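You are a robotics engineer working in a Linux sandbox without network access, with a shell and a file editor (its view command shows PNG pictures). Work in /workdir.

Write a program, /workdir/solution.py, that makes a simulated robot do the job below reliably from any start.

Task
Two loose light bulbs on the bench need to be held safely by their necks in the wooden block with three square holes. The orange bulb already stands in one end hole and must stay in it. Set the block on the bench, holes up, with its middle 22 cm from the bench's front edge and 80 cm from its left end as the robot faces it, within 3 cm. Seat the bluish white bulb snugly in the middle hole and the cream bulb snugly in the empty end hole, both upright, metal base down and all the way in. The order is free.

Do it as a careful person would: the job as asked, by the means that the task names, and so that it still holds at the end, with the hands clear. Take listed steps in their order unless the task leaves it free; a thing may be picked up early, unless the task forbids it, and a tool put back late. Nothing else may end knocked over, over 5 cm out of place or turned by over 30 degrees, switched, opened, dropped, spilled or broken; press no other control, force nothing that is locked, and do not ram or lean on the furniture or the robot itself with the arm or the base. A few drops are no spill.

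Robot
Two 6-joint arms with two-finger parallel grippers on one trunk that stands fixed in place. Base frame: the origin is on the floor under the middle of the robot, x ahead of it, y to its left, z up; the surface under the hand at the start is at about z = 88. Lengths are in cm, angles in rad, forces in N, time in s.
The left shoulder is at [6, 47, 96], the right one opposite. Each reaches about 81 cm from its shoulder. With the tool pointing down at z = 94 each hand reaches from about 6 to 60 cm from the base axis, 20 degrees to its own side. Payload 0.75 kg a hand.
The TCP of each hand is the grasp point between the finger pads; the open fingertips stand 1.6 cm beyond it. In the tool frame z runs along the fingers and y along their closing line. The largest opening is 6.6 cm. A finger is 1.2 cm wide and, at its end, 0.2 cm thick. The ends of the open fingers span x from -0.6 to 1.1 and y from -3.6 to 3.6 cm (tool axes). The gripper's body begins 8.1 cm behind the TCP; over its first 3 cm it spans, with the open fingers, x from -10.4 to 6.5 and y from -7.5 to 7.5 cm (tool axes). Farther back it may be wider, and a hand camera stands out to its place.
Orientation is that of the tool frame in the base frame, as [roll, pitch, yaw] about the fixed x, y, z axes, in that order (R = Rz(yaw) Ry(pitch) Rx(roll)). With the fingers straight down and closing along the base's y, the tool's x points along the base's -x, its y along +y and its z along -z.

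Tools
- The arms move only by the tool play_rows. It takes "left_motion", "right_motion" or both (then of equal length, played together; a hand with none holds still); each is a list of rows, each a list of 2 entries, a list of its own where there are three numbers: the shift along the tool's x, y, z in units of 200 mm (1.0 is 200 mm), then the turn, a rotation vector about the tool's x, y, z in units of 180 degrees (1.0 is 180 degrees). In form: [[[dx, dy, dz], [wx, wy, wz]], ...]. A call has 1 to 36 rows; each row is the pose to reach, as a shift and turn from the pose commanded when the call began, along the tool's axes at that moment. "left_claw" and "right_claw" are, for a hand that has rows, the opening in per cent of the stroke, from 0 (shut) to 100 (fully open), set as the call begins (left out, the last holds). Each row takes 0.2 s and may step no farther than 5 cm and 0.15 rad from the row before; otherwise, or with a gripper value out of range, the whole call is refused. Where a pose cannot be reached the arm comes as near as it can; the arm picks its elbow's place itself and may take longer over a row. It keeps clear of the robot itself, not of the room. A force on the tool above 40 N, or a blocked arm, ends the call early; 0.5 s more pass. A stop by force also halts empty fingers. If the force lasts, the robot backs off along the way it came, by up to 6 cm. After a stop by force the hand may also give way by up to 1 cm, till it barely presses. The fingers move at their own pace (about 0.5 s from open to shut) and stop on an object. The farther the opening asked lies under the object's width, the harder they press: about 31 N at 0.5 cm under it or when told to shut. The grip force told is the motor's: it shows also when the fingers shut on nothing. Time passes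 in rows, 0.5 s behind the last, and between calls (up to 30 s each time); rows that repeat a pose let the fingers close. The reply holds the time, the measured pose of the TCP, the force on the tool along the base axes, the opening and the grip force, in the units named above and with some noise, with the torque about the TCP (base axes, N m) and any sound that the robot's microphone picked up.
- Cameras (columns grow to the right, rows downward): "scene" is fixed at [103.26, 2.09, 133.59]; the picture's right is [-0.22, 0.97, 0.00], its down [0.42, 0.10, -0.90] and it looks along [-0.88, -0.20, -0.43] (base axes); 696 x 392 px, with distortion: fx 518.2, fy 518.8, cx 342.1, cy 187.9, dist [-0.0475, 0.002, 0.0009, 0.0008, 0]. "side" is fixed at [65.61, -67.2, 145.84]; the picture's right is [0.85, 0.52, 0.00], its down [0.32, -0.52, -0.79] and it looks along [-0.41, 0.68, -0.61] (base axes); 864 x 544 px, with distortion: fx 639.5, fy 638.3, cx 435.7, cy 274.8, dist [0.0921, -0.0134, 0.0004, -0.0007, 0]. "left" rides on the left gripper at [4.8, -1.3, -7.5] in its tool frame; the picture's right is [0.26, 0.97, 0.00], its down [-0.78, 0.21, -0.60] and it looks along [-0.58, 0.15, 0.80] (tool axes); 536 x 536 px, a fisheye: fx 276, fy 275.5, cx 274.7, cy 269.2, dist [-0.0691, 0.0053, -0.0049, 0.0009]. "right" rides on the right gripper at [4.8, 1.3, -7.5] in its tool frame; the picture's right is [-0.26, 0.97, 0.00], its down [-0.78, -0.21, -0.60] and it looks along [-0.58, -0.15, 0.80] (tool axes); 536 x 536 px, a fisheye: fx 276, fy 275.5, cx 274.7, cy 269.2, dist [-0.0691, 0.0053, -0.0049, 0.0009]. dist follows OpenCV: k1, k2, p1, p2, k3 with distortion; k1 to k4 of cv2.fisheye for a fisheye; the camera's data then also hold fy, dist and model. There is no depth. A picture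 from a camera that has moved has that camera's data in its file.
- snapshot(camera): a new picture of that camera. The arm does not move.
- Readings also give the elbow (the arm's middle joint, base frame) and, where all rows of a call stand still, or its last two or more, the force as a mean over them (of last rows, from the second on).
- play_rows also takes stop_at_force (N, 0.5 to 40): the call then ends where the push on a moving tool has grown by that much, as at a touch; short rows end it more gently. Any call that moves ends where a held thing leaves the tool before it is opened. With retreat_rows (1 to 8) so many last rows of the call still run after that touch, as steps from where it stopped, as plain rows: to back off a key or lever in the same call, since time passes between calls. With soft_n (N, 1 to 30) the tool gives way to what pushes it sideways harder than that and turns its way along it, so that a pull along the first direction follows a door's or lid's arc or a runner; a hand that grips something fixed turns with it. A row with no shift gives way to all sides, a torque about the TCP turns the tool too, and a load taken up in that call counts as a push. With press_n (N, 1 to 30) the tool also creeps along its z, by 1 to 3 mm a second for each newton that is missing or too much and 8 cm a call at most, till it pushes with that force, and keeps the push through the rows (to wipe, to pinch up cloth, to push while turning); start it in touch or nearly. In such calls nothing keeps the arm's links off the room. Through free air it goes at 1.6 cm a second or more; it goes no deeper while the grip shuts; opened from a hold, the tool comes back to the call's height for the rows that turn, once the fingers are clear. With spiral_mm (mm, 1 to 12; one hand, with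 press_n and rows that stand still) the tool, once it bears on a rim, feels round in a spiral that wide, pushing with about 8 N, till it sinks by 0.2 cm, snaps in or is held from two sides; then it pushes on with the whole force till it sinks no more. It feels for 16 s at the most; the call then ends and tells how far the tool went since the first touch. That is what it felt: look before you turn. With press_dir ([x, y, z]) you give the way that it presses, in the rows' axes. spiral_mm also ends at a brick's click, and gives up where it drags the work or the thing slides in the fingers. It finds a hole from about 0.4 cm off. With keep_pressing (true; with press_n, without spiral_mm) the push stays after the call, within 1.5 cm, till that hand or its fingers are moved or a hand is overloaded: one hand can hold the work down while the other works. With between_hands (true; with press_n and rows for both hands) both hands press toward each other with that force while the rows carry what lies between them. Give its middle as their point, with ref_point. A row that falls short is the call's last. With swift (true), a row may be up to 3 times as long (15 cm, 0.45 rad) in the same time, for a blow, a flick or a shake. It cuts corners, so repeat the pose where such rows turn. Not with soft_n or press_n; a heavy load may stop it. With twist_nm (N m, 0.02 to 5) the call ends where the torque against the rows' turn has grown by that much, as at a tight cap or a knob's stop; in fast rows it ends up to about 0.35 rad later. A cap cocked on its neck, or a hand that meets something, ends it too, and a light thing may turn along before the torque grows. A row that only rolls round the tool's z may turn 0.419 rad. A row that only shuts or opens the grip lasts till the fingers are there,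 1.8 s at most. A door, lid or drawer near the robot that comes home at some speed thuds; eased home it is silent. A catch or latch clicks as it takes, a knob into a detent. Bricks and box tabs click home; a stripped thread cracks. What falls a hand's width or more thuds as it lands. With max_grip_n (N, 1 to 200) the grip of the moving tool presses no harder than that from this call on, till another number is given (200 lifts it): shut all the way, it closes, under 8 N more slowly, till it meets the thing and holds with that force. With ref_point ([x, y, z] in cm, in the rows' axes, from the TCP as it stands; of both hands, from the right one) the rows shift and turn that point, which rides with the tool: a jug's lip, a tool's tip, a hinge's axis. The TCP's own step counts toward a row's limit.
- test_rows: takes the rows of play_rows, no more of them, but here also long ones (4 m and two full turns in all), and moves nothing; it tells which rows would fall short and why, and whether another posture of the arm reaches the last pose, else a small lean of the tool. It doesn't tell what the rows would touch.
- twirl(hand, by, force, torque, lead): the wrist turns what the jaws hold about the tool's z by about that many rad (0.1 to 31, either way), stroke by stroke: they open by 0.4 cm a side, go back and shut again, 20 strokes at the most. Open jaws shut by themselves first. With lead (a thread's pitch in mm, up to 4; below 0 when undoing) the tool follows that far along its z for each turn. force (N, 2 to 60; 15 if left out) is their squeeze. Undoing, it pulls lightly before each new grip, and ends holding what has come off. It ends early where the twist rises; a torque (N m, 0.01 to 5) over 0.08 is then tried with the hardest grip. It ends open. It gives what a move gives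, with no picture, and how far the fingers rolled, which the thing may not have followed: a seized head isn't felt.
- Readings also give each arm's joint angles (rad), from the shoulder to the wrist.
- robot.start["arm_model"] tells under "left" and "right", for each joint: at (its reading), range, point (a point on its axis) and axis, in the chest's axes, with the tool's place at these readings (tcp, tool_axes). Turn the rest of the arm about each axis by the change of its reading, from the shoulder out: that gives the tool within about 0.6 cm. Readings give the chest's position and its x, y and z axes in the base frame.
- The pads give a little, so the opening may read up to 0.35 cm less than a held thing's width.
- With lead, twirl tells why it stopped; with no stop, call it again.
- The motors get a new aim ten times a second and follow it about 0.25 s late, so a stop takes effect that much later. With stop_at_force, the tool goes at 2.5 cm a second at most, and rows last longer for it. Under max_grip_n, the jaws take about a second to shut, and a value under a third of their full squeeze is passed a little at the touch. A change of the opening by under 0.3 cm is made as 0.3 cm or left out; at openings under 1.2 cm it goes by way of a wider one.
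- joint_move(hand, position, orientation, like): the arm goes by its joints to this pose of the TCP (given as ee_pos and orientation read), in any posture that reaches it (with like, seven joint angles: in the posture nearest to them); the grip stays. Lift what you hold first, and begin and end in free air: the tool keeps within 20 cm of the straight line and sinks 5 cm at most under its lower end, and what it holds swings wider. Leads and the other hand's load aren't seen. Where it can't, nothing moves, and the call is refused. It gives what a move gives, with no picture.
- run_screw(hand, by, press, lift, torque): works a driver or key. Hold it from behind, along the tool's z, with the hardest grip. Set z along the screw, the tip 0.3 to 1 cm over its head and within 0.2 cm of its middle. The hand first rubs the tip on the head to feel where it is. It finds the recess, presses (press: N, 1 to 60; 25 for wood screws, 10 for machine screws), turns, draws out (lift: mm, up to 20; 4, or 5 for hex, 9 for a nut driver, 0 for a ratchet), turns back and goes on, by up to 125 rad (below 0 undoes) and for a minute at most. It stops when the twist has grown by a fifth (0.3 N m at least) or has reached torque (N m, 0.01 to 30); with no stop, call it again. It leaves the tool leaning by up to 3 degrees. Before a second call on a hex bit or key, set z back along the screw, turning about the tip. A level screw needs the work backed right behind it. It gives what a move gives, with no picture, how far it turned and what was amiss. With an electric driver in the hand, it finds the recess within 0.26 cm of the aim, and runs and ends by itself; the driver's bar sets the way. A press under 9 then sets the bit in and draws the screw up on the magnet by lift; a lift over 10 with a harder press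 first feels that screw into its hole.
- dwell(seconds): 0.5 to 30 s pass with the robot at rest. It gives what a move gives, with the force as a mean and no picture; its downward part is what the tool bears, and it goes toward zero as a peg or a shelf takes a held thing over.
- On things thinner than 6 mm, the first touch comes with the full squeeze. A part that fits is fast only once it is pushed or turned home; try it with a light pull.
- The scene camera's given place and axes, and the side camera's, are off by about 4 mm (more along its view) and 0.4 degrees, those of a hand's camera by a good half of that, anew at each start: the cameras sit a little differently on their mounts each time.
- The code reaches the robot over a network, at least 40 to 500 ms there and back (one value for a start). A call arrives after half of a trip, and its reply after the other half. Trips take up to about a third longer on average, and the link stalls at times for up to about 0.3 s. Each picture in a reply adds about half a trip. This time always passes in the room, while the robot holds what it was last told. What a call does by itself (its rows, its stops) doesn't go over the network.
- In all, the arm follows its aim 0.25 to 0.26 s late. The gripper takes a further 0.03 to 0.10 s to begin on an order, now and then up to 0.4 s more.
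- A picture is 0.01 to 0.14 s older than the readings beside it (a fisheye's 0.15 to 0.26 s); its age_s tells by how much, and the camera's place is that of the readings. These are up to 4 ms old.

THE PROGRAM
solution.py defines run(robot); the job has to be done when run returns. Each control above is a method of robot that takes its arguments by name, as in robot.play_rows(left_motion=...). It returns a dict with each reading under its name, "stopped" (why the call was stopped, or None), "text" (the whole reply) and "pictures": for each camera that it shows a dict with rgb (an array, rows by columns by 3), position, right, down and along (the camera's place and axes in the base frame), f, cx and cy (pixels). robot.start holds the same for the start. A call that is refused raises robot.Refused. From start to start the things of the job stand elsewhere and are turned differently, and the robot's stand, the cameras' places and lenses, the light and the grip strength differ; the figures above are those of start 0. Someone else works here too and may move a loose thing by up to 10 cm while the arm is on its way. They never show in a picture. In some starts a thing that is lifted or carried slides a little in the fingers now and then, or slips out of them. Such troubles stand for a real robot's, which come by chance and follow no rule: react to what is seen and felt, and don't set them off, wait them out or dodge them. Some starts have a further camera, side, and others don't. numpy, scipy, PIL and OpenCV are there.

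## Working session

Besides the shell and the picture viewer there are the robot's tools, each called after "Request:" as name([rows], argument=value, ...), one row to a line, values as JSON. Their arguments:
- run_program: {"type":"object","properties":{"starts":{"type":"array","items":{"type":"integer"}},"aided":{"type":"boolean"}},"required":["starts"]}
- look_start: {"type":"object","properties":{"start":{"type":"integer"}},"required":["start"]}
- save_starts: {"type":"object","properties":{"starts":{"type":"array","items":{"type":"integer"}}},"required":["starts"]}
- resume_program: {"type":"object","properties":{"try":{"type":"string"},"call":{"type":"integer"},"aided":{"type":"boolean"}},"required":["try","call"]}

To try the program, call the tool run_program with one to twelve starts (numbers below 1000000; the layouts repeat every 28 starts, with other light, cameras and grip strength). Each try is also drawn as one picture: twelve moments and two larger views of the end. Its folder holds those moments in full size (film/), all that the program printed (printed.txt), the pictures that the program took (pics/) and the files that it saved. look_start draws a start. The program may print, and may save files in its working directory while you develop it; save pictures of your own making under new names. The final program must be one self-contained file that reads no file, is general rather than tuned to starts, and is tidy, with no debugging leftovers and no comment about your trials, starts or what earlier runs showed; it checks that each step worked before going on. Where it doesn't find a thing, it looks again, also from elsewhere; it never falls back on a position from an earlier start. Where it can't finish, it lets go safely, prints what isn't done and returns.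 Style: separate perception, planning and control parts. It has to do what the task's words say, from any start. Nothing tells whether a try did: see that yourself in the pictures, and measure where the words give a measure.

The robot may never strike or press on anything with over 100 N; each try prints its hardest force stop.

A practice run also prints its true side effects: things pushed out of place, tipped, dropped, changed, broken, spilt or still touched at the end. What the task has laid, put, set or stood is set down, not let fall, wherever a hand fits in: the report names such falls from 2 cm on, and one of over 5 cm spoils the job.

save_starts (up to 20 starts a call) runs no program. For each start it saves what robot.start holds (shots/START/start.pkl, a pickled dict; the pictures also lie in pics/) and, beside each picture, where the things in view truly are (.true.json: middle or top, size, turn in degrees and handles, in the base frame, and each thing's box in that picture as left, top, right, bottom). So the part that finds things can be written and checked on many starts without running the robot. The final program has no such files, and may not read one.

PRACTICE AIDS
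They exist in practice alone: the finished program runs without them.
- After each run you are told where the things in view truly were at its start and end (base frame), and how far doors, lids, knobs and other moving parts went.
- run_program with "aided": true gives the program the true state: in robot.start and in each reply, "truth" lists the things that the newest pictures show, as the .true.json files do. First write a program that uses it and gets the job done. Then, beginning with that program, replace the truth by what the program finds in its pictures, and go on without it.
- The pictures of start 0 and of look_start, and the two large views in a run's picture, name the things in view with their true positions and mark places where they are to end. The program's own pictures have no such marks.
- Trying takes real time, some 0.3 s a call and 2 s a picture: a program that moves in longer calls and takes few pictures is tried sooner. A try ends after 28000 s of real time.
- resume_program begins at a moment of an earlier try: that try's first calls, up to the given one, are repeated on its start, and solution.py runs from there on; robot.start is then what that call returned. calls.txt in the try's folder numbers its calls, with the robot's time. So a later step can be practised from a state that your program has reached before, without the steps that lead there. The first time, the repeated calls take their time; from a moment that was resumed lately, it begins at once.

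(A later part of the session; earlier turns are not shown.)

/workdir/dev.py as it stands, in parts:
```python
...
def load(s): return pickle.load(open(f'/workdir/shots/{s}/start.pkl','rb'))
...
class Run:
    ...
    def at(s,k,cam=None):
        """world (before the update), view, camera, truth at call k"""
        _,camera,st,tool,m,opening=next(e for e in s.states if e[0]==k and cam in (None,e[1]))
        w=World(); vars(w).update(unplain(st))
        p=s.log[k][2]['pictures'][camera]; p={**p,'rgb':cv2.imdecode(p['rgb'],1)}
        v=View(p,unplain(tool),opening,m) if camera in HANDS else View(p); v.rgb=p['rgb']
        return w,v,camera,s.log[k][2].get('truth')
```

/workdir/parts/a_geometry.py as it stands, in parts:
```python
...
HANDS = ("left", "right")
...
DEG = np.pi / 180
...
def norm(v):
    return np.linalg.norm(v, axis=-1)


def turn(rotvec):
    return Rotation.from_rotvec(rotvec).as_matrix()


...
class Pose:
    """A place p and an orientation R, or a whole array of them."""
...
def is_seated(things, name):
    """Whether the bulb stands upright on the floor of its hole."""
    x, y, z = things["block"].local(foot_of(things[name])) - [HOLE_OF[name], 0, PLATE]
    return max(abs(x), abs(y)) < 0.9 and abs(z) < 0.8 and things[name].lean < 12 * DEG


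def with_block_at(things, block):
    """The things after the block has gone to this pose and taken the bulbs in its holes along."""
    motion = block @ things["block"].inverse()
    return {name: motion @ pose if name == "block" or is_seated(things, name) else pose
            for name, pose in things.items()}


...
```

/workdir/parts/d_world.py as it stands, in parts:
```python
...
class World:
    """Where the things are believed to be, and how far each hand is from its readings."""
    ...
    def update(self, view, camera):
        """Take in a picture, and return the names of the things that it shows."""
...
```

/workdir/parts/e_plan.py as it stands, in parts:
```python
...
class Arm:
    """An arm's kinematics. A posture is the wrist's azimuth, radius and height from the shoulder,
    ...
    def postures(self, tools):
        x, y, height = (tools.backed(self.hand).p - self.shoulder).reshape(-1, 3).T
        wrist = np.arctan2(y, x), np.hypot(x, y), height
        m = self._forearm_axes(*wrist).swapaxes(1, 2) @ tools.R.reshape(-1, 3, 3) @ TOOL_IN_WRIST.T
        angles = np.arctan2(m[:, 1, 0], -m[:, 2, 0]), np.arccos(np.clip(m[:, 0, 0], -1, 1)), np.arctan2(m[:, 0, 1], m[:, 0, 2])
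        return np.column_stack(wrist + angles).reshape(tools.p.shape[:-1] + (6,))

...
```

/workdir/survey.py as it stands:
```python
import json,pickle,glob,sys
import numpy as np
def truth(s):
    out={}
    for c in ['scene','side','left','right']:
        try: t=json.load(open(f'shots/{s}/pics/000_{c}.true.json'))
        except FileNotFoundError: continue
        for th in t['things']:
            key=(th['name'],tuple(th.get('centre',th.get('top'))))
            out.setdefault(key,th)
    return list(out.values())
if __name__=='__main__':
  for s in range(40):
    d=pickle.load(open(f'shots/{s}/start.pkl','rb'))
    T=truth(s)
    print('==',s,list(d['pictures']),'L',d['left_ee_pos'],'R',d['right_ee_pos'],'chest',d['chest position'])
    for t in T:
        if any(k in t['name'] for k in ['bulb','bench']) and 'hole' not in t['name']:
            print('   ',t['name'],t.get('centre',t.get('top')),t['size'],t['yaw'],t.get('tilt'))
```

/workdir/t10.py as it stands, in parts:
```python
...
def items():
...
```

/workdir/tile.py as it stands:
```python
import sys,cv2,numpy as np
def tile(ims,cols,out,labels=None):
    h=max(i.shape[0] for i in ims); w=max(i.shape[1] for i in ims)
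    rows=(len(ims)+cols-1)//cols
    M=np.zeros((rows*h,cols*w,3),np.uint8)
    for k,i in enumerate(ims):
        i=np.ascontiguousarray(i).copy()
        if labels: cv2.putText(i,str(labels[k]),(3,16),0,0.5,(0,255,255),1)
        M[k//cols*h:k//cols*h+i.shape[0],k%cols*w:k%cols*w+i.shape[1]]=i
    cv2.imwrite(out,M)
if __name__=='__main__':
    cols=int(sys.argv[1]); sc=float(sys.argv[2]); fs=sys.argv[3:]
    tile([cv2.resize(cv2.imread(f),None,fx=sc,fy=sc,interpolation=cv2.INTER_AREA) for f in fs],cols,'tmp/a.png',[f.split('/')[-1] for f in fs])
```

View /workdir/tmp/a.png

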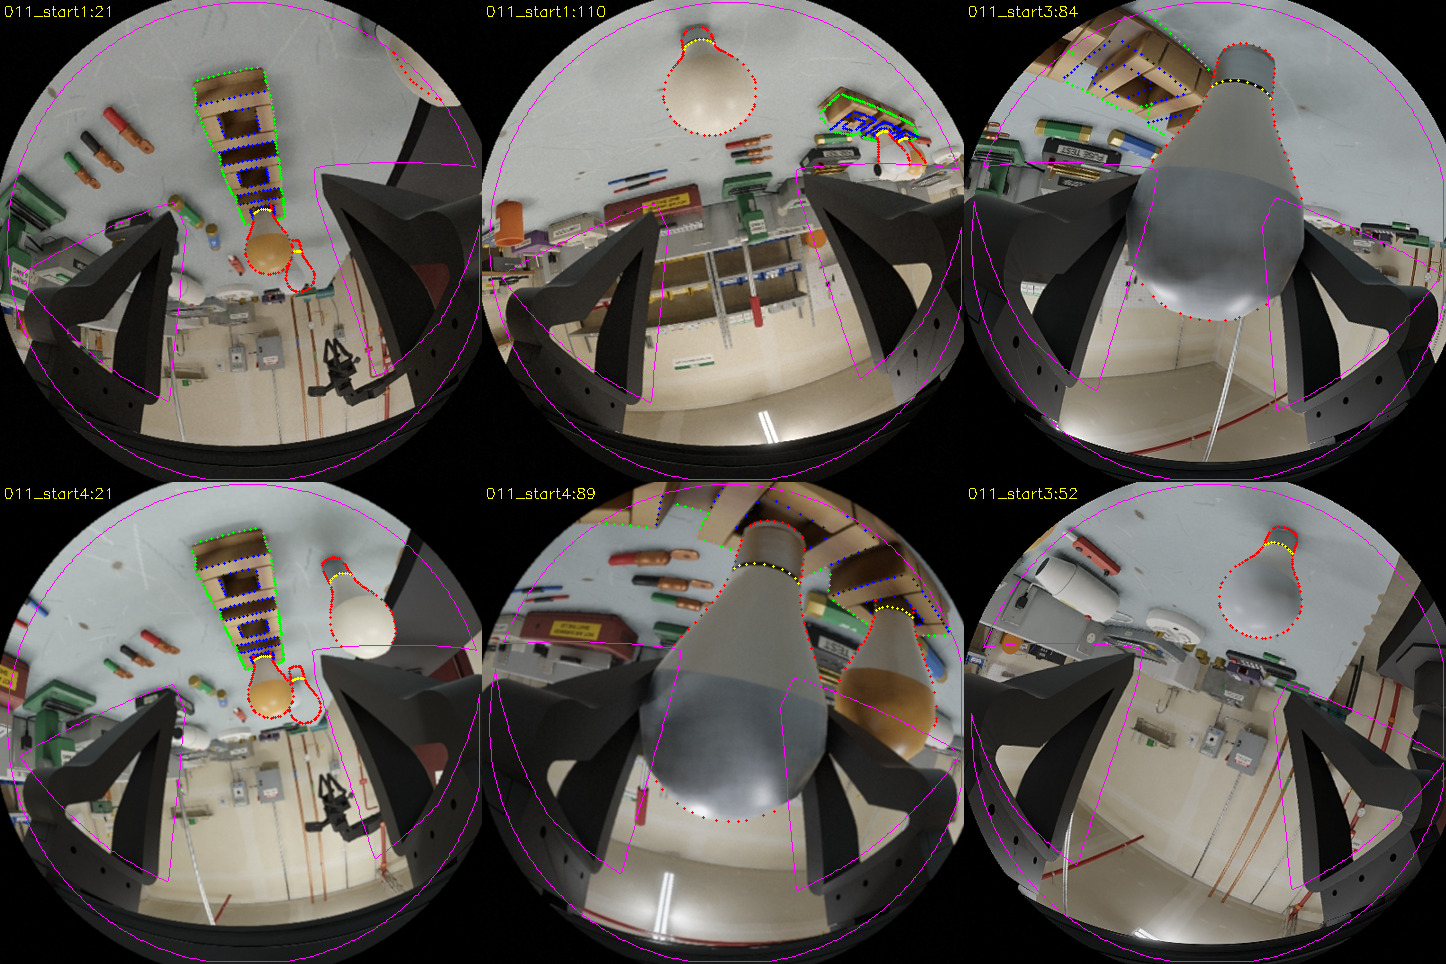

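```bash
cd /workdir; awk -F'[][ ]+' '$2>=97 && $2<=130' runs/011_start2/log.txt | cut -c1-200 | sed 's/ or\[[^ ]* [^ ]* [^ ]* [^ ]* [^ ]*//'; echo; awk -F'[][ ]+' '$2>=79 && $2<=108' runs/011_start4/log.txt | cut -c1-230| sed 's/ or\[[^ ]* [^ ]* [^ ]* [^ ]* [^ ]*//'
```

```text
[ 98   167]    moved right [57.9 -21.8 99.5] az61 tilt45 miss[0.02 -0.04 0.17] F[-15 -4 -3]
[ 99   167]   look right 0.4s bl[57.4 -14.1 89.4]y90e[-0.1 0.1 0.0]-0 cr[57.6 -22.0 97.0]e[-0.0 0.1 -0.1]L1  sh[0.0 0.2 0.0] tw[0.3 -0.4 0.5] inhand[0.33 0.11 -0.35] ax[-0.71 -0.00 -0.70]
[102   171]    moved right [57.7 -21.9 98.7] az60 tilt45 miss[-0.01 0.05 0.57] F[6 2 -1]
[103   171]   look right 0.3s bl[57.4 -14.1 89.4]y90e[-0.1 0.1 0.0]-0 cr[57.4 -22.2 96.1]e[-0.0 0.1 -0.1]  sh[0.0 0.2 0.0] tw[0.3 -0.4 0.5] inhand[0.34 0.10 -0.32] ax[-0.71 -0.00 -0.70]
[106   175]    moved right [57.7 -21.9 99.1] az61 tilt45 miss[0.01 0.02 0.18] F[1 1 -9]
[107   175]   look right 0.3s bl[57.4 -14.1 89.4]y90e[-0.1 0.1 0.0]-0 cr[57.4 -22.1 96.5]e[-0.0 0.2 -0.1]  sh[0.0 0.2 0.0] tw[0.3 -0.4 0.6] inhand[0.35 0.10 -0.31] ax[-0.71 -0.00 -0.70]
[110   180]    moved right [57.7 -22.0 99.5] az60 tilt45 miss[-0.03 0.10 -0.26] F[11 3 -2]
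[111   180]   look right 0.1s bl[57.5 -14.1 89.4]y90e[-0.0 0.1 0.0]-0 cr[57.4 -22.2 97.0]e[0.0 0.1 -0.1]L1 bl[57.5 -14.1 93.8]e[0.1 0.2 -0.0]  sh[0.0 0.2 0.0] tw[0.3 -0.4 0.5] inhand[0.35 0.11 -0.34] 
[114   184]    moved right [57.6 -21.8 99.7] az60 tilt45 miss[0.09 -0.10 -0.49] F[-12 -2 -4]
[115   184]   look right 0.2s bl[57.5 -14.1 89.4]y90e[-0.0 0.1 0.0]-0 cr[57.4 -22.0 97.2]e[-0.0 0.2 -0.1]L1 bl[57.5 -14.1 93.8]e[0.1 0.2 -0.0]  sh[0.0 0.2 0.0] tw[0.3 -0.4 0.6] inhand[0.35 0.08 -0.31]
[115   184] TROUBLE the hand doesn't get to its aim
[115   184] RECOVER
[115   184] PLAN 0.2s right cream c2.2 take None to [57.4 -22.1 96.3] | right block c2.7 take [57.4 -23.3 90.8] az90 tilt51 to [52.2 -0.5 88.0]
[115   184] PUT_BULB
[117   188]    moved right [57.8 -21.8 100.4] az60 tilt45 miss[-0.11 -0.02 -0.40] F[-4 -2 3]
[118   188]   look right 0.3s bl[57.5 -14.0 89.4]y90e[0.0 0.2 0.0]-0 cr[57.6 -22.0 97.8]e[0.1 0.2 -0.1] bl[57.5 -14.0 93.8]e[0.1 0.3 -0.0]  sh[0.0 0.2 0.0] tw[0.3 -0.4 0.6] inhand[0.38 0.07 -0.30] ax[
[121   192]    moved right [57.6 -21.9 99.0] az60 tilt45 miss[0.10 0.06 0.33] F[-14 -4 -3]
[122   192]   look right 0.3s bl[57.5 -14.1 89.4]y90e[0.0 0.1 0.0]-0 cr[57.3 -22.1 96.4]e[0.0 0.2 -0.1]  sh[0.0 0.2 0.0] tw[0.3 -0.4 0.6] inhand[0.33 0.10 -0.31] ax[-0.71 -0.00 -0.70]
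[125   197]    moved right [57.7 -21.8 99.4] az61 tilt45 miss[-0.03 -0.08 -0.10] F[-4 -1 2]
[126   197]   look right 0.3s bl[57.5 -14.0 89.4]y90e[0.0 0.2 0.0]-0 cr[57.5 -22.0 96.8]e[-0.0 0.2 -0.1]  sh[0.0 0.2 -0.0] tw[0.3 -0.4 0.6] inhand[0.35 0.08 -0.31] ax[-0.71 -0.00 -0.70]
[128   200]    moved right [57.6 -22.0 98.5] az60 tilt45 miss[0.07 0.11 0.14] F[-11 -3 -1]
[130   202]    moved right [57.8 -21.8 98.2] az60 tilt45 miss[-0.08 -0.04 -0.28] F[2 -0 5]

[ 79   163]    moved left [47.4 -0.1 100.0] az-2 tilt64 miss[-0.01 0.13 0.02] F[-2 6 1]
[ 80   163]   look left 0.5s bl[47.7 1.4 89.4]y72e[0.6 -0.5 0.0]-3 bl[48.3 1.3 97.0]l3e[0.6 -0.5 -0.0]L2  sh[1.6 1.4 -0.8] tw[0.2 2.2 -1.3] inhand[0.10 -0.11 -0.85] ax[-0.86 -0.00 -0.51]
[ 83   167]    moved left [46.8 0.1 99.7] az-6 tilt61 miss[0.04 -0.05 0.04] F[10 -22 -2]
[ 84   167]   look left 0.8s bl[47.6 1.5 89.4]y72e[0.5 -0.4 0.0]-3 bl[47.7 1.4 96.7]l1e[0.5 -0.5 -0.0]  sh[1.7 1.4 -0.8] tw[0.1 2.3 -1.1] inhand[0.09 -0.09 -0.89] ax[-0.85 -0.00 -0.53]
[ 86   170]    moved left [46.7 0.1 99.0] az-7 tilt60 miss[0.11 -0.06 0.08] F[-1 -0 -5]
[ 88   173]    moved left [46.9 0.1 99.3] az-7 tilt61 miss[-0.12 0.03 -1.02] F[3 -5 4]
[ 89   173]   look left 0.7s bl[47.6 1.5 89.4]y71e[0.5 -0.4 0.0]-4 bl[47.8 1.4 96.3]l1e[0.5 -0.5 -0.1]L1  sh[1.6 1.4 -0.8] tw[0.0 2.4 -1.1] inhand[0.07 -0.06 -0.86] ax[-0.85 -0.00 -0.53]
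[ 91   176]    moved left [46.7 0.0 99.8] az-6 tilt60 miss[-0.01 0.04 0.50] F[-2 8 -4]
[ 91   176] TROUBLE the bulb's base didn't enter the hole
[ 91   176] RECOVER
[ 91   176] PLAN 0.1s left bluish c3.9 take None to [47.6 1.5 96.3] | right cream c2.2 take [34.2 -13.5 95.8] az72 tilt35 to [45.0 -6.1 96.3]
[ 91   176] PUT_BULB
[ 93   180]    moved left [46.7 -0.1 100.2] az-6 tilt60 miss[0.01 0.16 0.15] F[9 -16 -3]
[ 94   180]   look left 0.8s bl[47.6 1.5 89.4]y72e[0.5 -0.4 0.0]-3 bl[47.5 1.3 97.2]e[0.5 -0.4 -0.0]L1  sh[1.6 1.4 -0.8] tw[-0.0 2.5 -1.1] inhand[0.09 -0.07 -0.84] ax[-0.85 -0.00 -0.53]
[ 96   183]    moved left [46.8 0.1 99.7] az-7 tilt60 miss[0.02 -0.02 0.01] F[6 -12 -3]
[ 97   183]   look left 0.7s bl[47.6 1.5 89.4]y71e[0.5 -0.4 -0.0]-4 bl[47.5 1.5 96.7]e[0.5 -0.5 -0.1]L1  sh[1.6 1.4 -0.9] tw[-0.0 2.6 -1.1] inhand[0.07 -0.06 -0.87] ax[-0.85 -0.00 -0.53]
[ 99   186]    moved left [46.8 0.2 99.8] az-7 tilt61 miss[-0.05 -0.13 -0.64] F[2 -3 0]
[101   188]    moved left [46.8 0.2 98.2] az-6 tilt61 miss[0.01 -0.06 0.06] F[1 -2 5]
[102   188]   look left 0.6s bl[47.5 1.5 89.4]y71e[0.4 -0.4 -0.0]-4 bl[47.6 1.6 95.3]e[0.5 -0.4 0.0]  sh[1.6 1.4 -0.8] tw[-0.1 2.6 -1.1] inhand[0.09 -0.07 -0.87] ax[-0.85 -0.00 -0.53]
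[104   191]    moved left [46.6 0.1 97.1] az-6 tilt61 miss[0.07 0.01 0.15] F[-0 4 3]
[106   192]   look left 0.9s bl[47.5 1.4 89.4]y71e[0.4 -0.5 0.0]-4 bl[47.5 1.5 93.9]l2e[0.4 -0.4 0.1]  sh[1.6 1.5 -0.7] tw[-0.1 2.9 -1.3] inhand[-0.00 -0.06 -0.83] ax[-0.87 0.00 -0.50]
[106   192] LET_GO
[107   196]    jaws left 6.61 F[2 -5 4]
```

```bash
cd /workdir; cat > ctl.py <<'E'
from dev import *
def seq(d,hand):
    r=Run(d); cur=r.log[0][2]; out=[]
    T=lambda c:Pose(c[hand+'_ee_pos'],Rotation.from_euler('xyz',c[hand+'_orientation']).as_matrix())
    for k,(name,kw,rep) in enumerate(r.log):
        if name!='play_rows': continue
        if hand+'_motion' in kw:
            row=np.array(kw[hand+'_motion'][-1]); a=T(cur); b=T(rep)
            out.append((k,len(kw[hand+'_motion']),a.R@row[0]*20,a.R@row[1]*180,(b-a)[:3],(b-a)[3:]/DEG,np.array(rep[hand+'_force']),rep['time_s']-cur['time_s'],np.array(rep[hand+'_joint angles'])-cur[hand+'_joint angles']))
        cur=rep
    return out
if __name__=='__main__':
  f=lambda v,n=2:' '.join(f'{x:5.{n}f}' for x in v)
  for d,h,a,b in (('011_start2','right',97,130),('011_start4','left',79,104)):
    for k,n,c,cr,m,mr,F,dt,dq in seq(d,h):
        if a<=k<=b: print(k,n,'cmd',f(c),'|',f(cr,1),' got',f(m),'|',f(mr,1),' F',f(F,0),f'{dt:.1f}s')
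E
python3 ctl.py; python3 - <<'E'
import pickle
L=pickle.load(open('/workdir/runs/011_start2/log.pkl','rb'))
print(L[101][2]['text'])
E
```

```text
97 12 cmd  7.96  5.25 -0.43 |   0.1   0.3   3.0  got  7.98  5.29 -0.60 |  -0.0   0.4   3.0  F   -16    -4    -3 4.0s
98 2 cmd -0.02 -0.04  0.17 |   0.1  -0.1   0.0  got -0.04  0.00  0.00 |   0.0   0.2   0.2  F   -15    -4    -3 1.1s
100 2 cmd -0.18 -0.14 -0.32 |  -0.3  -0.3   0.0  got  0.02  0.02  0.02 |  -0.1  -0.2   0.2  F     5     0     5 2.1s
101 2 cmd -0.20 -0.16 -0.34 |  -0.3  -0.1  -0.1  got -0.18 -0.22 -0.90 |  -0.5   0.3  -0.3  F    10     2     2 1.1s
102 2 cmd -0.02  0.06  0.56 |   0.3  -0.4   0.1  got -0.01  0.01 -0.01 |   0.0   0.0   0.0  F     6     2    -1 1.2s
104 2 cmd -0.02  0.03  0.60 |   0.4  -0.4   0.2  got -0.01  0.02  0.03 |  -0.0  -0.1   0.0  F     5     2    -5 2.0s
105 2 cmd -0.01  0.01  0.57 |   0.4  -0.4   0.1  got -0.14  0.13  0.16 |   0.7   0.2   0.1  F     7     3    -6 1.1s
106 2 cmd  0.13 -0.12  0.41 |  -0.3  -0.6   0.0  got  0.12 -0.14  0.23 |  -0.5  -0.4   0.2  F     1     1    -9 1.2s
108 2 cmd  0.00  0.04  0.19 |   0.1  -0.3  -0.2  got  0.02  0.01  0.31 |  -0.0  -0.4   0.0  F     7     3    -6 2.0s
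109 2 cmd -0.02  0.03 -0.12 |   0.2   0.1  -0.3  got  0.02  0.04  0.17 |   0.6  -0.5  -0.2  F    17     6    -1 1.2s
110 2 cmd -0.04 -0.01 -0.29 |  -0.4   0.6  -0.1  got -0.01 -0.11 -0.03 |  -0.1   0.4  -0.5  F    11     3    -2 1.2s
112 2 cmd -0.01  0.09 -0.28 |  -0.4   0.3   0.4  got -0.11  0.08 -0.11 |  -0.6   0.0   0.2  F     0     1    -5 1.7s
113 2 cmd  0.10  0.01 -0.17 |   0.2   0.3   0.2  got -0.05  0.05  0.04 |   0.1   0.1   0.1  F    -8    -2    -4 1.2s
114 2 cmd  0.15 -0.04 -0.21 |   0.1   0.2   0.0  got  0.06  0.06  0.28 |   0.3  -0.2   0.1  F   -12    -2    -4 1.1s
116 4 cmd  0.08 -0.06  0.23 |  -0.3   0.3  -0.1  got  0.17 -0.04  0.62 |  -0.4   0.1   0.2  F   -14    -4    -4 2.7s
117 2 cmd -0.09 -0.02 -0.39 |   0.1   0.3  -0.2  got  0.02  0.00  0.01 |   0.1  -0.1  -0.2  F    -4    -2     3 1.2s
119 3 cmd -0.10 -0.02 -1.07 |  -0.0   0.3  -0.1  got -0.09 -0.05 -0.83 |   0.2  -0.2  -0.1  F     0     1     4 2.1s
120 2 cmd -0.01  0.03 -0.24 |  -0.2   0.5   0.0  got -0.03  0.00 -0.46 |   0.0   0.5  -0.1  F    -8    -2    -1 1.2s
121 2 cmd  0.02  0.03  0.22 |  -0.2  -0.0   0.2  got -0.08 -0.03 -0.11 |  -0.1   0.3   0.0  F   -14    -4    -3 1.1s
123 2 cmd  0.09  0.02  0.29 |   0.0  -0.4   0.1  got  0.13 -0.07  0.27 |  -0.3  -0.0   0.0  F   -15    -4    -2 2.2s
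124 2 cmd -0.04  0.09  0.02 |   0.4  -0.4   0.1  got -0.01  0.12  0.10 |   0.3  -0.2   0.2  F   -10    -3    -0 1.2s
125 2 cmd -0.03 -0.03 -0.08 |   0.0  -0.2  -0.1  got  0.00  0.05  0.02 |   0.0  -0.1   0.2  F    -4    -1     2 1.2s
127 2 cmd -0.04 -0.06 -0.67 |  -0.2  -0.0  -0.3  got  0.05 -0.12 -0.69 |  -0.1  -0.6  -0.4  F     6     2     5 1.9s
128 2 cmd -0.09  0.06  0.02 |  -0.1   0.6   0.0  got -0.16 -0.05 -0.12 |  -0.1   0.6  -0.0  F   -11    -3    -1 1.2s
129 2 cmd  0.07  0.11 -0.66 |   0.0  -0.0   0.1  got  0.13  0.07 -0.24 |   0.1  -0.1  -0.0  F    -4    -2     3 1.1s
130 2 cmd -0.06  0.04 -0.42 |  -0.0   0.1   0.1  got  0.02  0.08 -0.14 |   0.1  -0.2  -0.0  F     2    -0     5 1.1s
79 2 cmd -0.16  0.06  0.06 |   0.0  -0.3   0.2  got -0.15 -0.07  0.04 |  -0.1  -0.1  -0.0  F    -2     6     1 0.9s
81 3 cmd -0.50  0.08 -0.31 |  -0.8   2.4  -3.3  got -0.37 -0.14 -0.96 |   0.0   1.9  -2.8  F    10   -19     2 2.0s
82 3 cmd -0.13  0.22  0.65 |  -0.8   0.6  -0.5  got -0.29  0.13 -0.45 |  -0.0   1.6  -0.5  F    11   -22    -2 1.1s
83 3 cmd  0.16  0.09  1.10 |  -0.8  -1.0   0.0  got  0.12  0.14  1.06 |  -0.8  -0.6   0.1  F    10   -22    -2 1.2s
85 2 cmd -0.06  0.04 -0.60 |  -0.0   0.7  -0.1  got -0.06  0.06 -0.35 |   0.1   0.3  -0.2  F    10   -21    -2 2.0s
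86 2 cmd  0.00 -0.02 -0.25 |  -0.1   0.5   0.2  got -0.11  0.04 -0.33 |  -0.0   0.8  -0.0  F    -1    -0    -5 1.0s
87 3 cmd  0.11 -0.06 -0.72 |  -0.0  -0.4   0.2  got  0.17 -0.08  0.28 |  -0.8  -0.7   0.3  F    -2     0    -1 1.1s
88 3 cmd -0.06  0.02 -1.00 |   0.8   0.3  -0.1  got  0.06 -0.01  0.02 |  -0.3  -0.3  -0.0  F     3    -5     4 1.2s
90 3 cmd -0.18  0.01  1.04 |   1.0   0.6  -0.1  got -0.17  0.30 -0.14 |   2.1   1.1  -0.1  F    -6    15    -4 2.1s
91 3 cmd -0.01 -0.29  1.18 |  -1.1  -0.6  -0.0  got  0.00 -0.33  0.68 |  -0.7  -0.3   0.1  F    -2     8    -4 1.2s
92 11 cmd -0.01  0.04  0.50 |  -0.4  -0.3  -0.1  got  0.09 -0.17  0.46 |  -0.5  -0.6  -0.0  F     9   -19     1 3.1s
93 2 cmd -0.10  0.21  0.04 |   0.1   0.3  -0.1  got -0.11  0.05 -0.11 |   0.1   0.5   0.0  F     9   -16    -3 0.9s
95 2 cmd  0.06  0.20 -0.46 |   0.0  -0.3  -0.2  got -0.07  0.13 -0.70 |   0.5  -0.0  -0.4  F    11   -22    -1 2.0s
96 2 cmd  0.13  0.07  0.24 |  -0.5  -0.2   0.2  got  0.11  0.09  0.23 |  -0.6  -0.1  -0.0  F     6   -12    -3 1.0s
98 2 cmd  0.02 -0.03 -0.61 |   0.1  -0.2   0.2  got  0.09  0.05  0.08 |  -0.5  -0.6   0.3  F     8   -16     1 1.8s
99 3 cmd -0.07 -0.08 -0.69 |   0.6   0.4  -0.1  got -0.02  0.05 -0.05 |   0.0  -0.1   0.2  F     2    -3     0 1.2s
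100 4 cmd -0.05 -0.13 -1.44 |   0.5   0.5  -0.3  got -0.06 -0.14 -0.28 |  -0.5   0.1  -0.3  F     2    -4     6 1.4s
101 3 cmd  0.01  0.01 -1.16 |   1.0   0.4  -0.0  got  0.00  0.07 -1.22 |   1.2   0.3  -0.1  F     1    -2     5 1.1s
103 3 cmd -0.09 -0.10 -1.03 |  -0.0  -0.2  -0.0  got -0.03  0.01 -0.98 |  -0.1   0.0  -0.0  F     2    -4     5 2.0s
104 2 cmd -0.06 -0.11 -0.05 |   0.0  -0.2   0.0  got -0.13 -0.12 -0.20 |   0.1   0.1   0.0  F    -0     4     3 1.0s
time_s: 169.9
left_ee_pos: [32.96, 41.79, 111.46]
left_orientation: [-3.13, 0.239, 2.948]
left_force: [-0.1, -0.5, -0.4]
left_moment: [0.03, -0.03, 0.0]
left_opening: 6.6
left_grasp_force: 0.0
left_joint angles: [0.18, -0.421, 0.0, 1.822, 0.016, 1.503, -0.016]
left_elbow: [-0.69, 48.19, 125.81]
right_ee_pos: [57.74, -21.95, 98.67]
right_orientation: [-3.14, 0.778, -2.087]
right_force: [9.5, 2.0, 2.3]
right_moment: [-0.05, 0.28, 0.25]
right_opening: 5.34
right_grasp_force: 12.9
right_joint angles: [0.281, 0.421, 0.0, 1.422, 0.724, 0.829, -1.148]
right_elbow: [23.0, -42.1, 121.0]
right joints allow a turn about the tool's z of: [4.189, -1.92]
chest position: [0.01, 0.01, 96.0]
chest axes: [[1.0, 0.0, 0.0], [0.0, 1.0, 0.0], [0.0, 0.0, 1.0]]
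```

```bash
cd /workdir; cat > ctl2.py <<'E'
from dev import *
def joints(arm,tool):
    az,r,h,a,b,c=arm.postures(tool); span=np.hypot(r,h)
    sh=np.arctan2(h,r)+np.arccos(np.clip((arm.upper_arm**2+span**2-arm.forearm**2)/(2*arm.upper_arm*span),-1,1))
    el=np.arccos(np.clip((arm.upper_arm**2+arm.forearm**2-span**2)/(2*arm.upper_arm*arm.forearm),-1,1))
    return np.array([az,sh,el,a,b,c])
def series(d,hand):
    log=pickle.load(open(glob.glob(f'runs/{d}')[0]+'/log.pkl','rb')); st=log[0][2]
    arm=Arm(st['arm_model'][hand],Pose(st['chest position'],np.transpose(st['chest axes'])))
    T=lambda c:Pose(c[hand+'_ee_pos'],Rotation.from_euler('xyz',c[hand+'_orientation']).as_matrix())
    C=Pose(T(st).p,Rotation.from_euler('xyz',[np.pi,0,np.pi]).as_matrix()); out=[]
    for k,(name,kw,rep) in enumerate(log):
        if name!='play_rows' or hand+'_motion' not in kw: continue
        row=np.array(kw[hand+'_motion'][-1]); C=C@Pose(row[0]*20,turn(row[1]*np.pi)); M=T(rep)
        if rep['stopped']: C=M
        q=joints(arm,M); e=joints(arm,C)-q
        Jinv=np.array([(joints(arm,M+np.eye(6)[i]*1e-4)-q)/1e-4 for i in range(6)]).T
        tau=np.linalg.inv(Jinv).T@np.r_[np.array(rep[hand+'_force'])/100,rep[hand+'_moment']]
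        out.append((k,q,e,tau,rep[hand+'_opening']))
    return [np.array(c) for c in zip(*out)]
if __name__=='__main__':
  ims=[]
  for d,h in (('011_start1','right'),('011_start2','right'),('011_start3','right'),('011_start4','left')):
    k,q,e,tau,op=series(d,h); dq=np.diff(q,axis=0,prepend=q[:1])
    for j in range(6):
        im=np.full((230,230,3),255,np.uint8); sx=[.03,.03,.03,.03,.03,.03][j]; sy=[8,8,6,1,1,1][j]
        cv2.line(im,(115,0),(115,230),(200,200,200)); cv2.line(im,(0,115),(230,115),(200,200,200))
        for a,b,c in zip(e[:,j],tau[:,j],dq[:,j]):
            cv2.circle(im,(int(115+a/sx*115),int(115-b/sy*115)),2,(0,0,255) if c>0.002 else (255,0,0) if c<-0.002 else (0,160,0),-1)
        cv2.rectangle(im,(0,0),(229,229),(0,0,0)); ims.append(im)
  tile(ims,6,'tmp/a.png')
E
python3 ctl2.py
```

```text
(no output)
```

View /workdir/tmp/a.png

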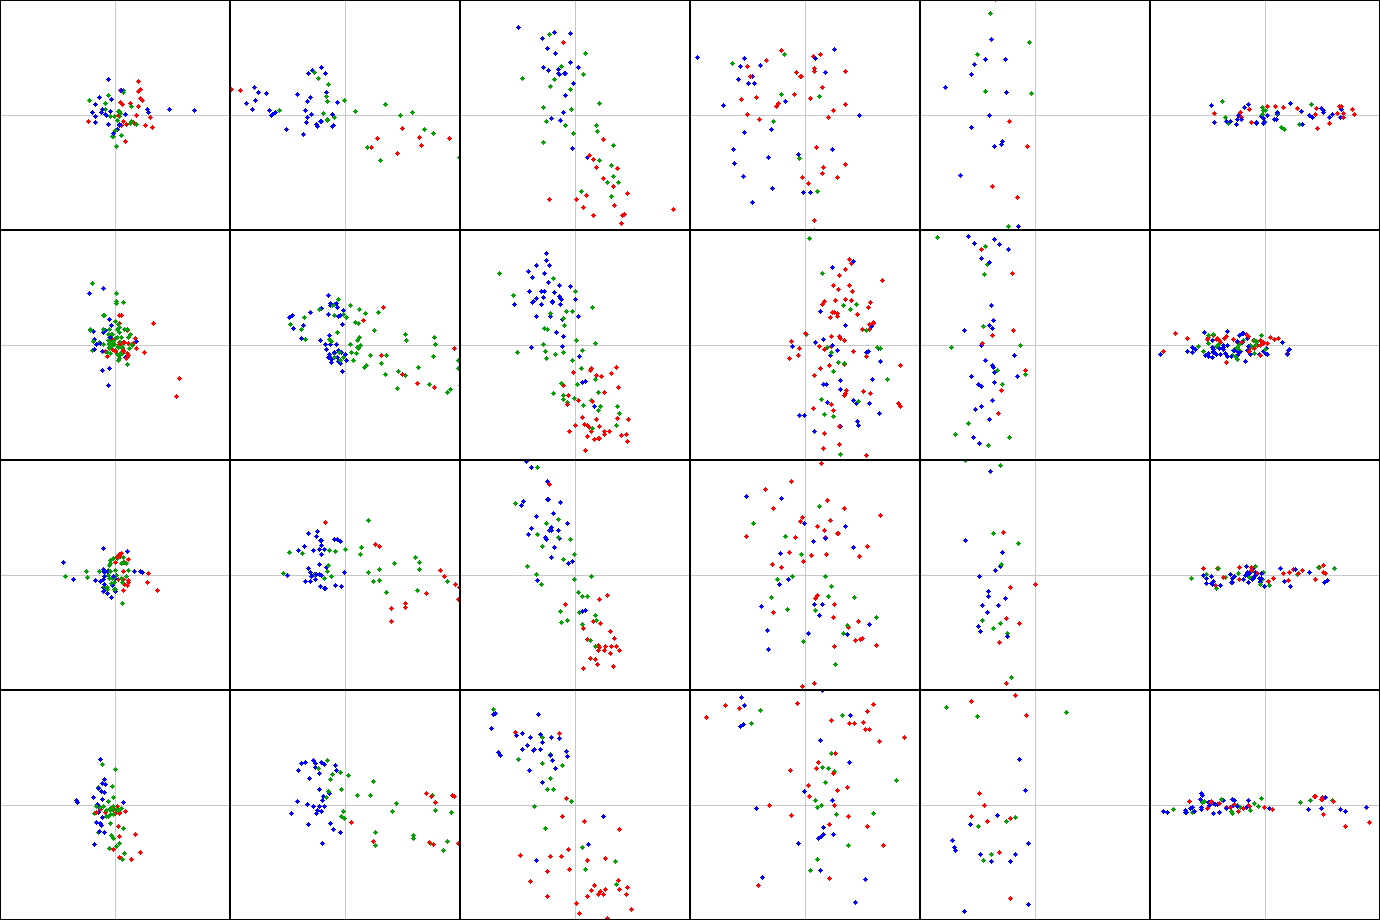

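```bash
cd /workdir; cat > ctl3.py <<'E'
from ctl2 import *
ims=[]
for d,h in (('011_start1','right'),('011_start2','right'),('011_start3','right'),('011_start4','left')):
    k,q,e,tau,op=series(d,h); dq=np.diff(q,axis=0,prepend=q[:1])
    for j,sy in ((1,0.06),(2,0.03)):
        im=np.full((240,700,3),255,np.uint8)
        for y in np.arange(-0.06,0.061,0.01): cv2.line(im,(0,int(120-y/sy*120)),(700,int(120-y/sy*120)),(150,150,150) if abs(y)<1e-6 else (225,225,225))
        pts=[(int(5+i*690/len(e)),int(120-a/sy*120)) for i,a in enumerate(e[:,j])]
        cv2.polylines(im,[np.array(pts)],False,(200,200,200))
        for p,c in zip(pts,dq[:,j]): cv2.circle(im,p,2+(abs(c)>0.05),(0,0,255) if c>0.002 else (255,0,0) if c<-0.002 else (0,160,0),-1)
        cv2.rectangle(im,(0,0),(699,239),(0,0,0)); ims.append(im)
tile(ims,2,'tmp/a.png')
E
python3 ctl3.py
```

```text
(no output)
```

View /workdir/tmp/a.png

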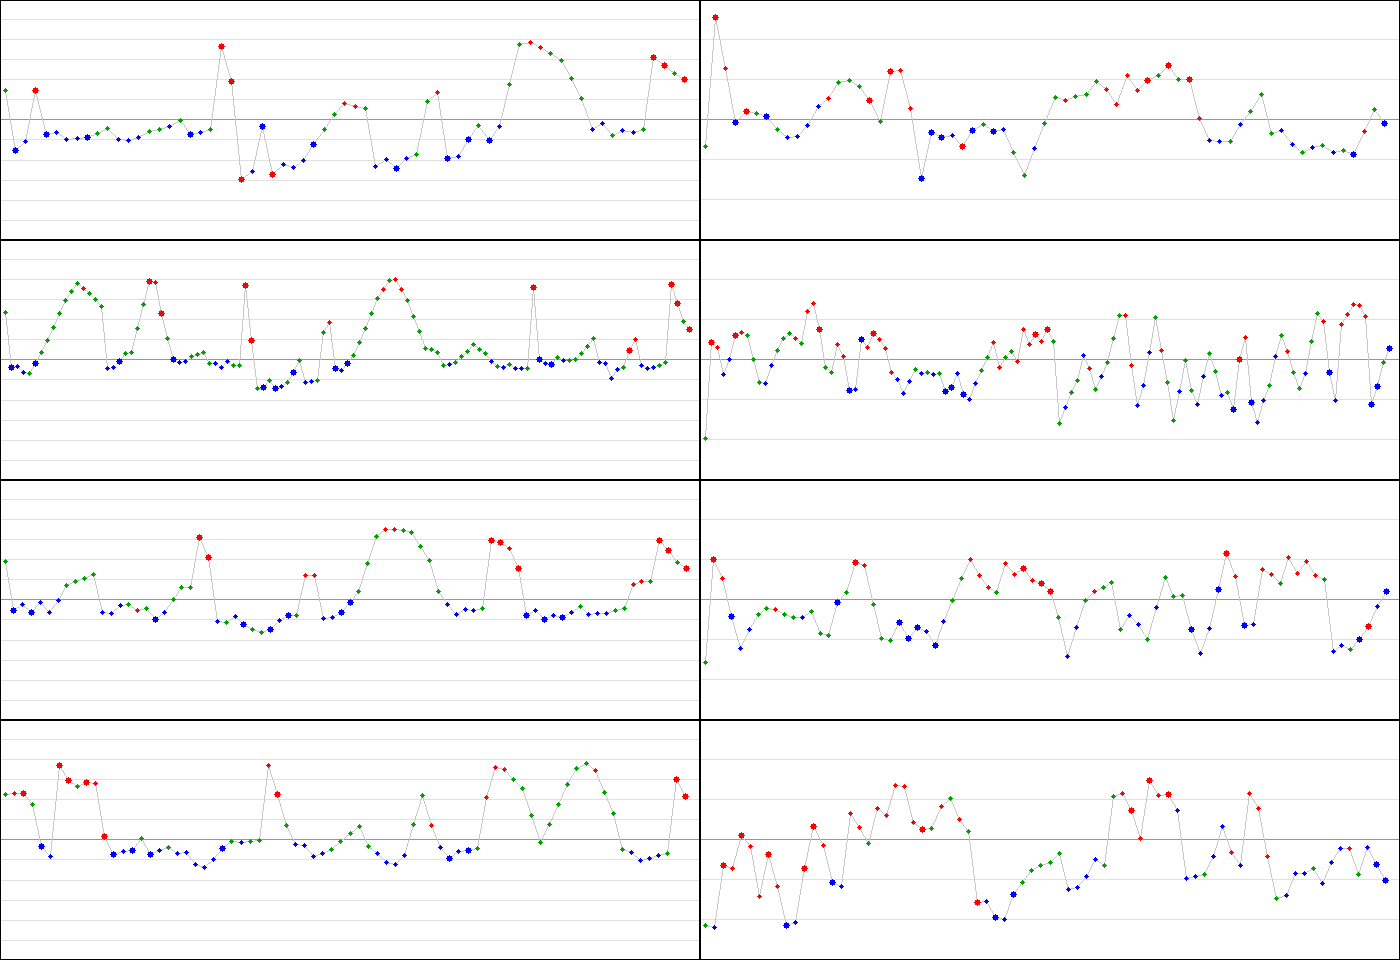

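```bash
cd /workdir; cat > ctl4.py <<'E'
from ctl2 import *
ims=[]
for j,sy in ((0,0.02),(1,0.05),(2,0.025),(4,0.03)):
  im=np.full((400,600,3),255,np.uint8)
  for y in np.arange(-0.06,0.061,0.01): cv2.line(im,(0,int(200-y/sy*200)),(700,int(200-y/sy*200)),(150,150,150) if abs(y)<1e-6 else (225,225,225))
  for n,(d,h) in enumerate([(f'011_start{s}',h) for s in (1,2,3,4) for h in HANDS]):
    k,q,e,tau,op=series(d,h); dq=np.diff(q,axis=0,prepend=q[:1])
    x=26.5*np.cos(q[:,1])+ 0.55*(30*np.cos(q[:,1]+q[:,2]-np.pi)+12) if j<2 else 30*np.cos(q[:,1]+q[:,2]-np.pi)
    for a,b,c in zip(x,e[:,j],dq[:,j]):
        if abs(c)>0.003: cv2.putText(im,str(n),(int(a*11),int(204-b/sy*200)),0,0.35,(0,0,255) if c>0 else (255,0,0))
  ims.append(im)
tile(ims,2,'tmp/a.png',['base','shoulder','elbow','pitch'])
E
python3 ctl4.py
```

```text
(no output)
```

View /workdir/tmp/a.png

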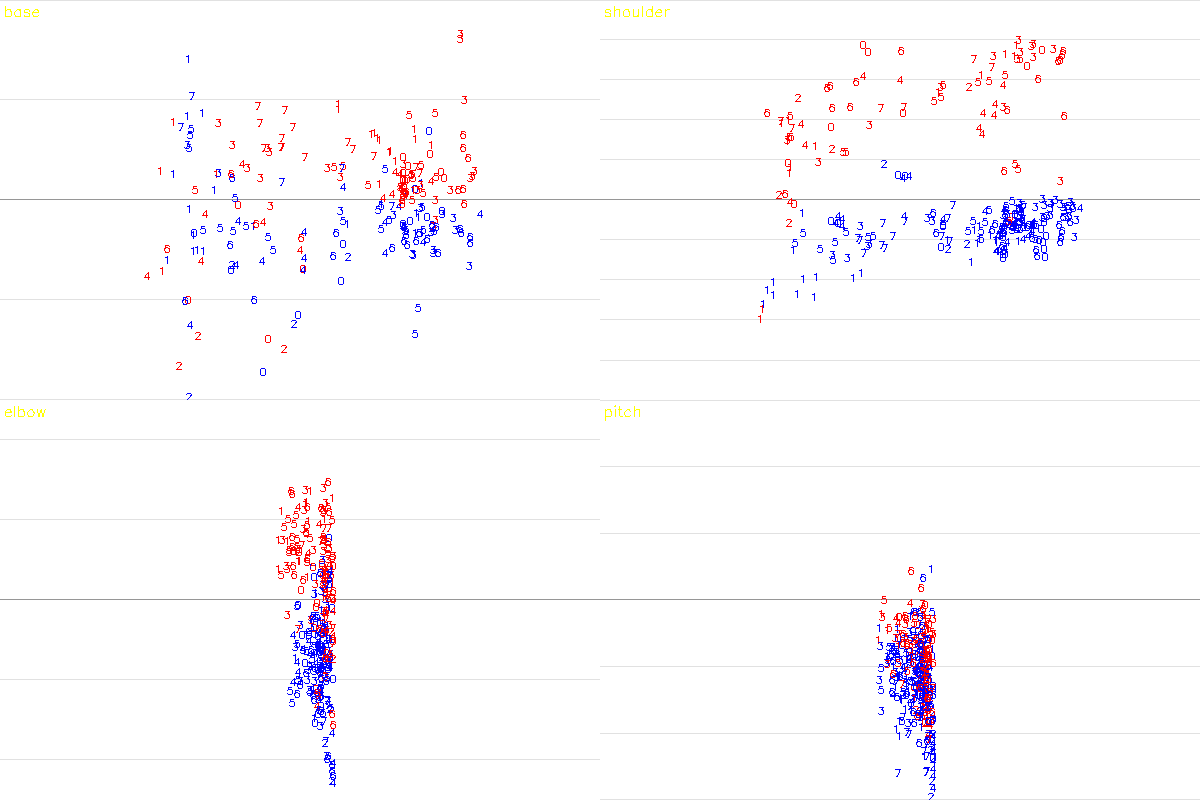

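```bash
cd /workdir; cat > reg.py <<'E'
# regression over all recorded looks: python3 reg.py 'glob' [v]
from dev import *
import sys
TN={'warm white bulb':'cream','daylight bulb':'bluish','amber bulb':'orange','bulb holding block':'block'}
tot=dict(looks=0,seen=0,flag=0,bad=0,detect=0); t0=time.time(); errs=[]
det=World._detect
def fake(self,*a):
    tot['detect']+=1; cur.append('detect'); return {} if NODET and len(self.things)==4 else det(self,*a)
World._detect=fake; NODET='det' not in sys.argv
for d in sorted(glob.glob('/workdir/runs/'+sys.argv[1])):
    r=Run(os.path.basename(d))
    for k,cam,*_ in r.states:
        if k==0: continue
        w,v,c,T=r.at(k,cam); m0=set(w.missing); cur=[]
        if any(abs(np.linalg.det(p[2])-1)>1e-3 for p in next(e for e in r.states if e[0]==k)[2]['things'].values()): continue
        seen=w.update(v,c); tot['looks']+=1; tot['seen']+=len(seen)
        T={TN[t['name']]:np.array(t['centre']) for t in T or [] if t['name'] in TN}
        E={n:(w.things[n].p+[0,0,1.4] if n=='block' else w.things[n].p-2.55*w.things[n].z)-T[n] for n in seen if n in T}
        rel=max([norm(a-b) for a in E.values() for b in E.values()]+[0])
        if len(E)>1: errs.append(rel)
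        flag=w.missing-m0; tot['flag']+=bool(flag); tot['bad']+=rel>1
        if flag or rel>1 or ('v' in sys.argv and cur): print(os.path.basename(d),k,c,'flag',flag,'seen',seen,f'rel {rel:.1f}',cur)
print(tot,'rel err 50/90/99',np.percentile(errs,[50,90,99]).round(2),f'{time.time()-t0:.0f}s')
E
python3 - <<'E'
p='/workdir/parts/a_geometry.py'; s=open(p).read()
s=s.replace('''    return {name: motion @ pose if name == "block" or is_seated(things, name) else pose
            for name, pose in things.items()}
''','''    return {name: block if name == "block" else motion @ pose if is_seated(things, name) else pose
            for name, pose in things.items()}
''')
open(p,'w').write(s)
E
OMP_NUM_THREADS=1 python3 reg.py '011_*' v
```

```text
011_start1 7 left flag set() seen {'bluish'} rel 0.0 ['detect']
011_start1 21 right flag {'orange'} seen {'block'} rel 0.0 ['detect']
011_start1 48 scene flag set() seen {'orange', 'bluish', 'block'} rel 0.1 ['detect']
011_start1 110 right flag {'cream', 'block'} seen set() rel 0.0 ['detect']
011_start1 115 right flag set() seen {'cream', 'block'} rel 0.5 ['detect']
011_start3 48 scene flag set() seen {'orange', 'cream', 'block'} rel 0.1 ['detect']
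011_start3 52 left flag {'bluish'} seen set() rel 0.0 ['detect']
011_start3 84 left flag {'block'} seen {'bluish'} rel 0.0 ['detect']
011_start3 92 left flag set() seen {'bluish', 'block'} rel 0.2 ['detect']
011_start3 162 scene flag set() seen {'orange', 'bluish', 'block'} rel 0.2 ['detect']
011_start4 21 right flag {'bluish'} seen {'orange', 'cream', 'block'} rel 0.0 ['detect']
011_start4 23 scene flag set() seen {'orange', 'cream', 'block'} rel 0.2 ['detect']
011_start4 48 scene flag set() seen {'orange', 'cream', 'block'} rel 0.3 ['detect']
011_start4 51 left flag set() seen {'bluish', 'cream', 'block'} rel 0.5 ['detect']
011_start4 68 left flag set() seen {'bluish', 'block'} rel 0.7 ['detect']
011_start4 71 left flag set() seen {'bluish', 'block'} rel 0.8 ['detect']
{'looks': 195, 'seen': 451, 'flag': 5, 'bad': np.int64(0), 'detect': 16} rel err 50/90/99 [0.22 0.59 0.82] 80s
```

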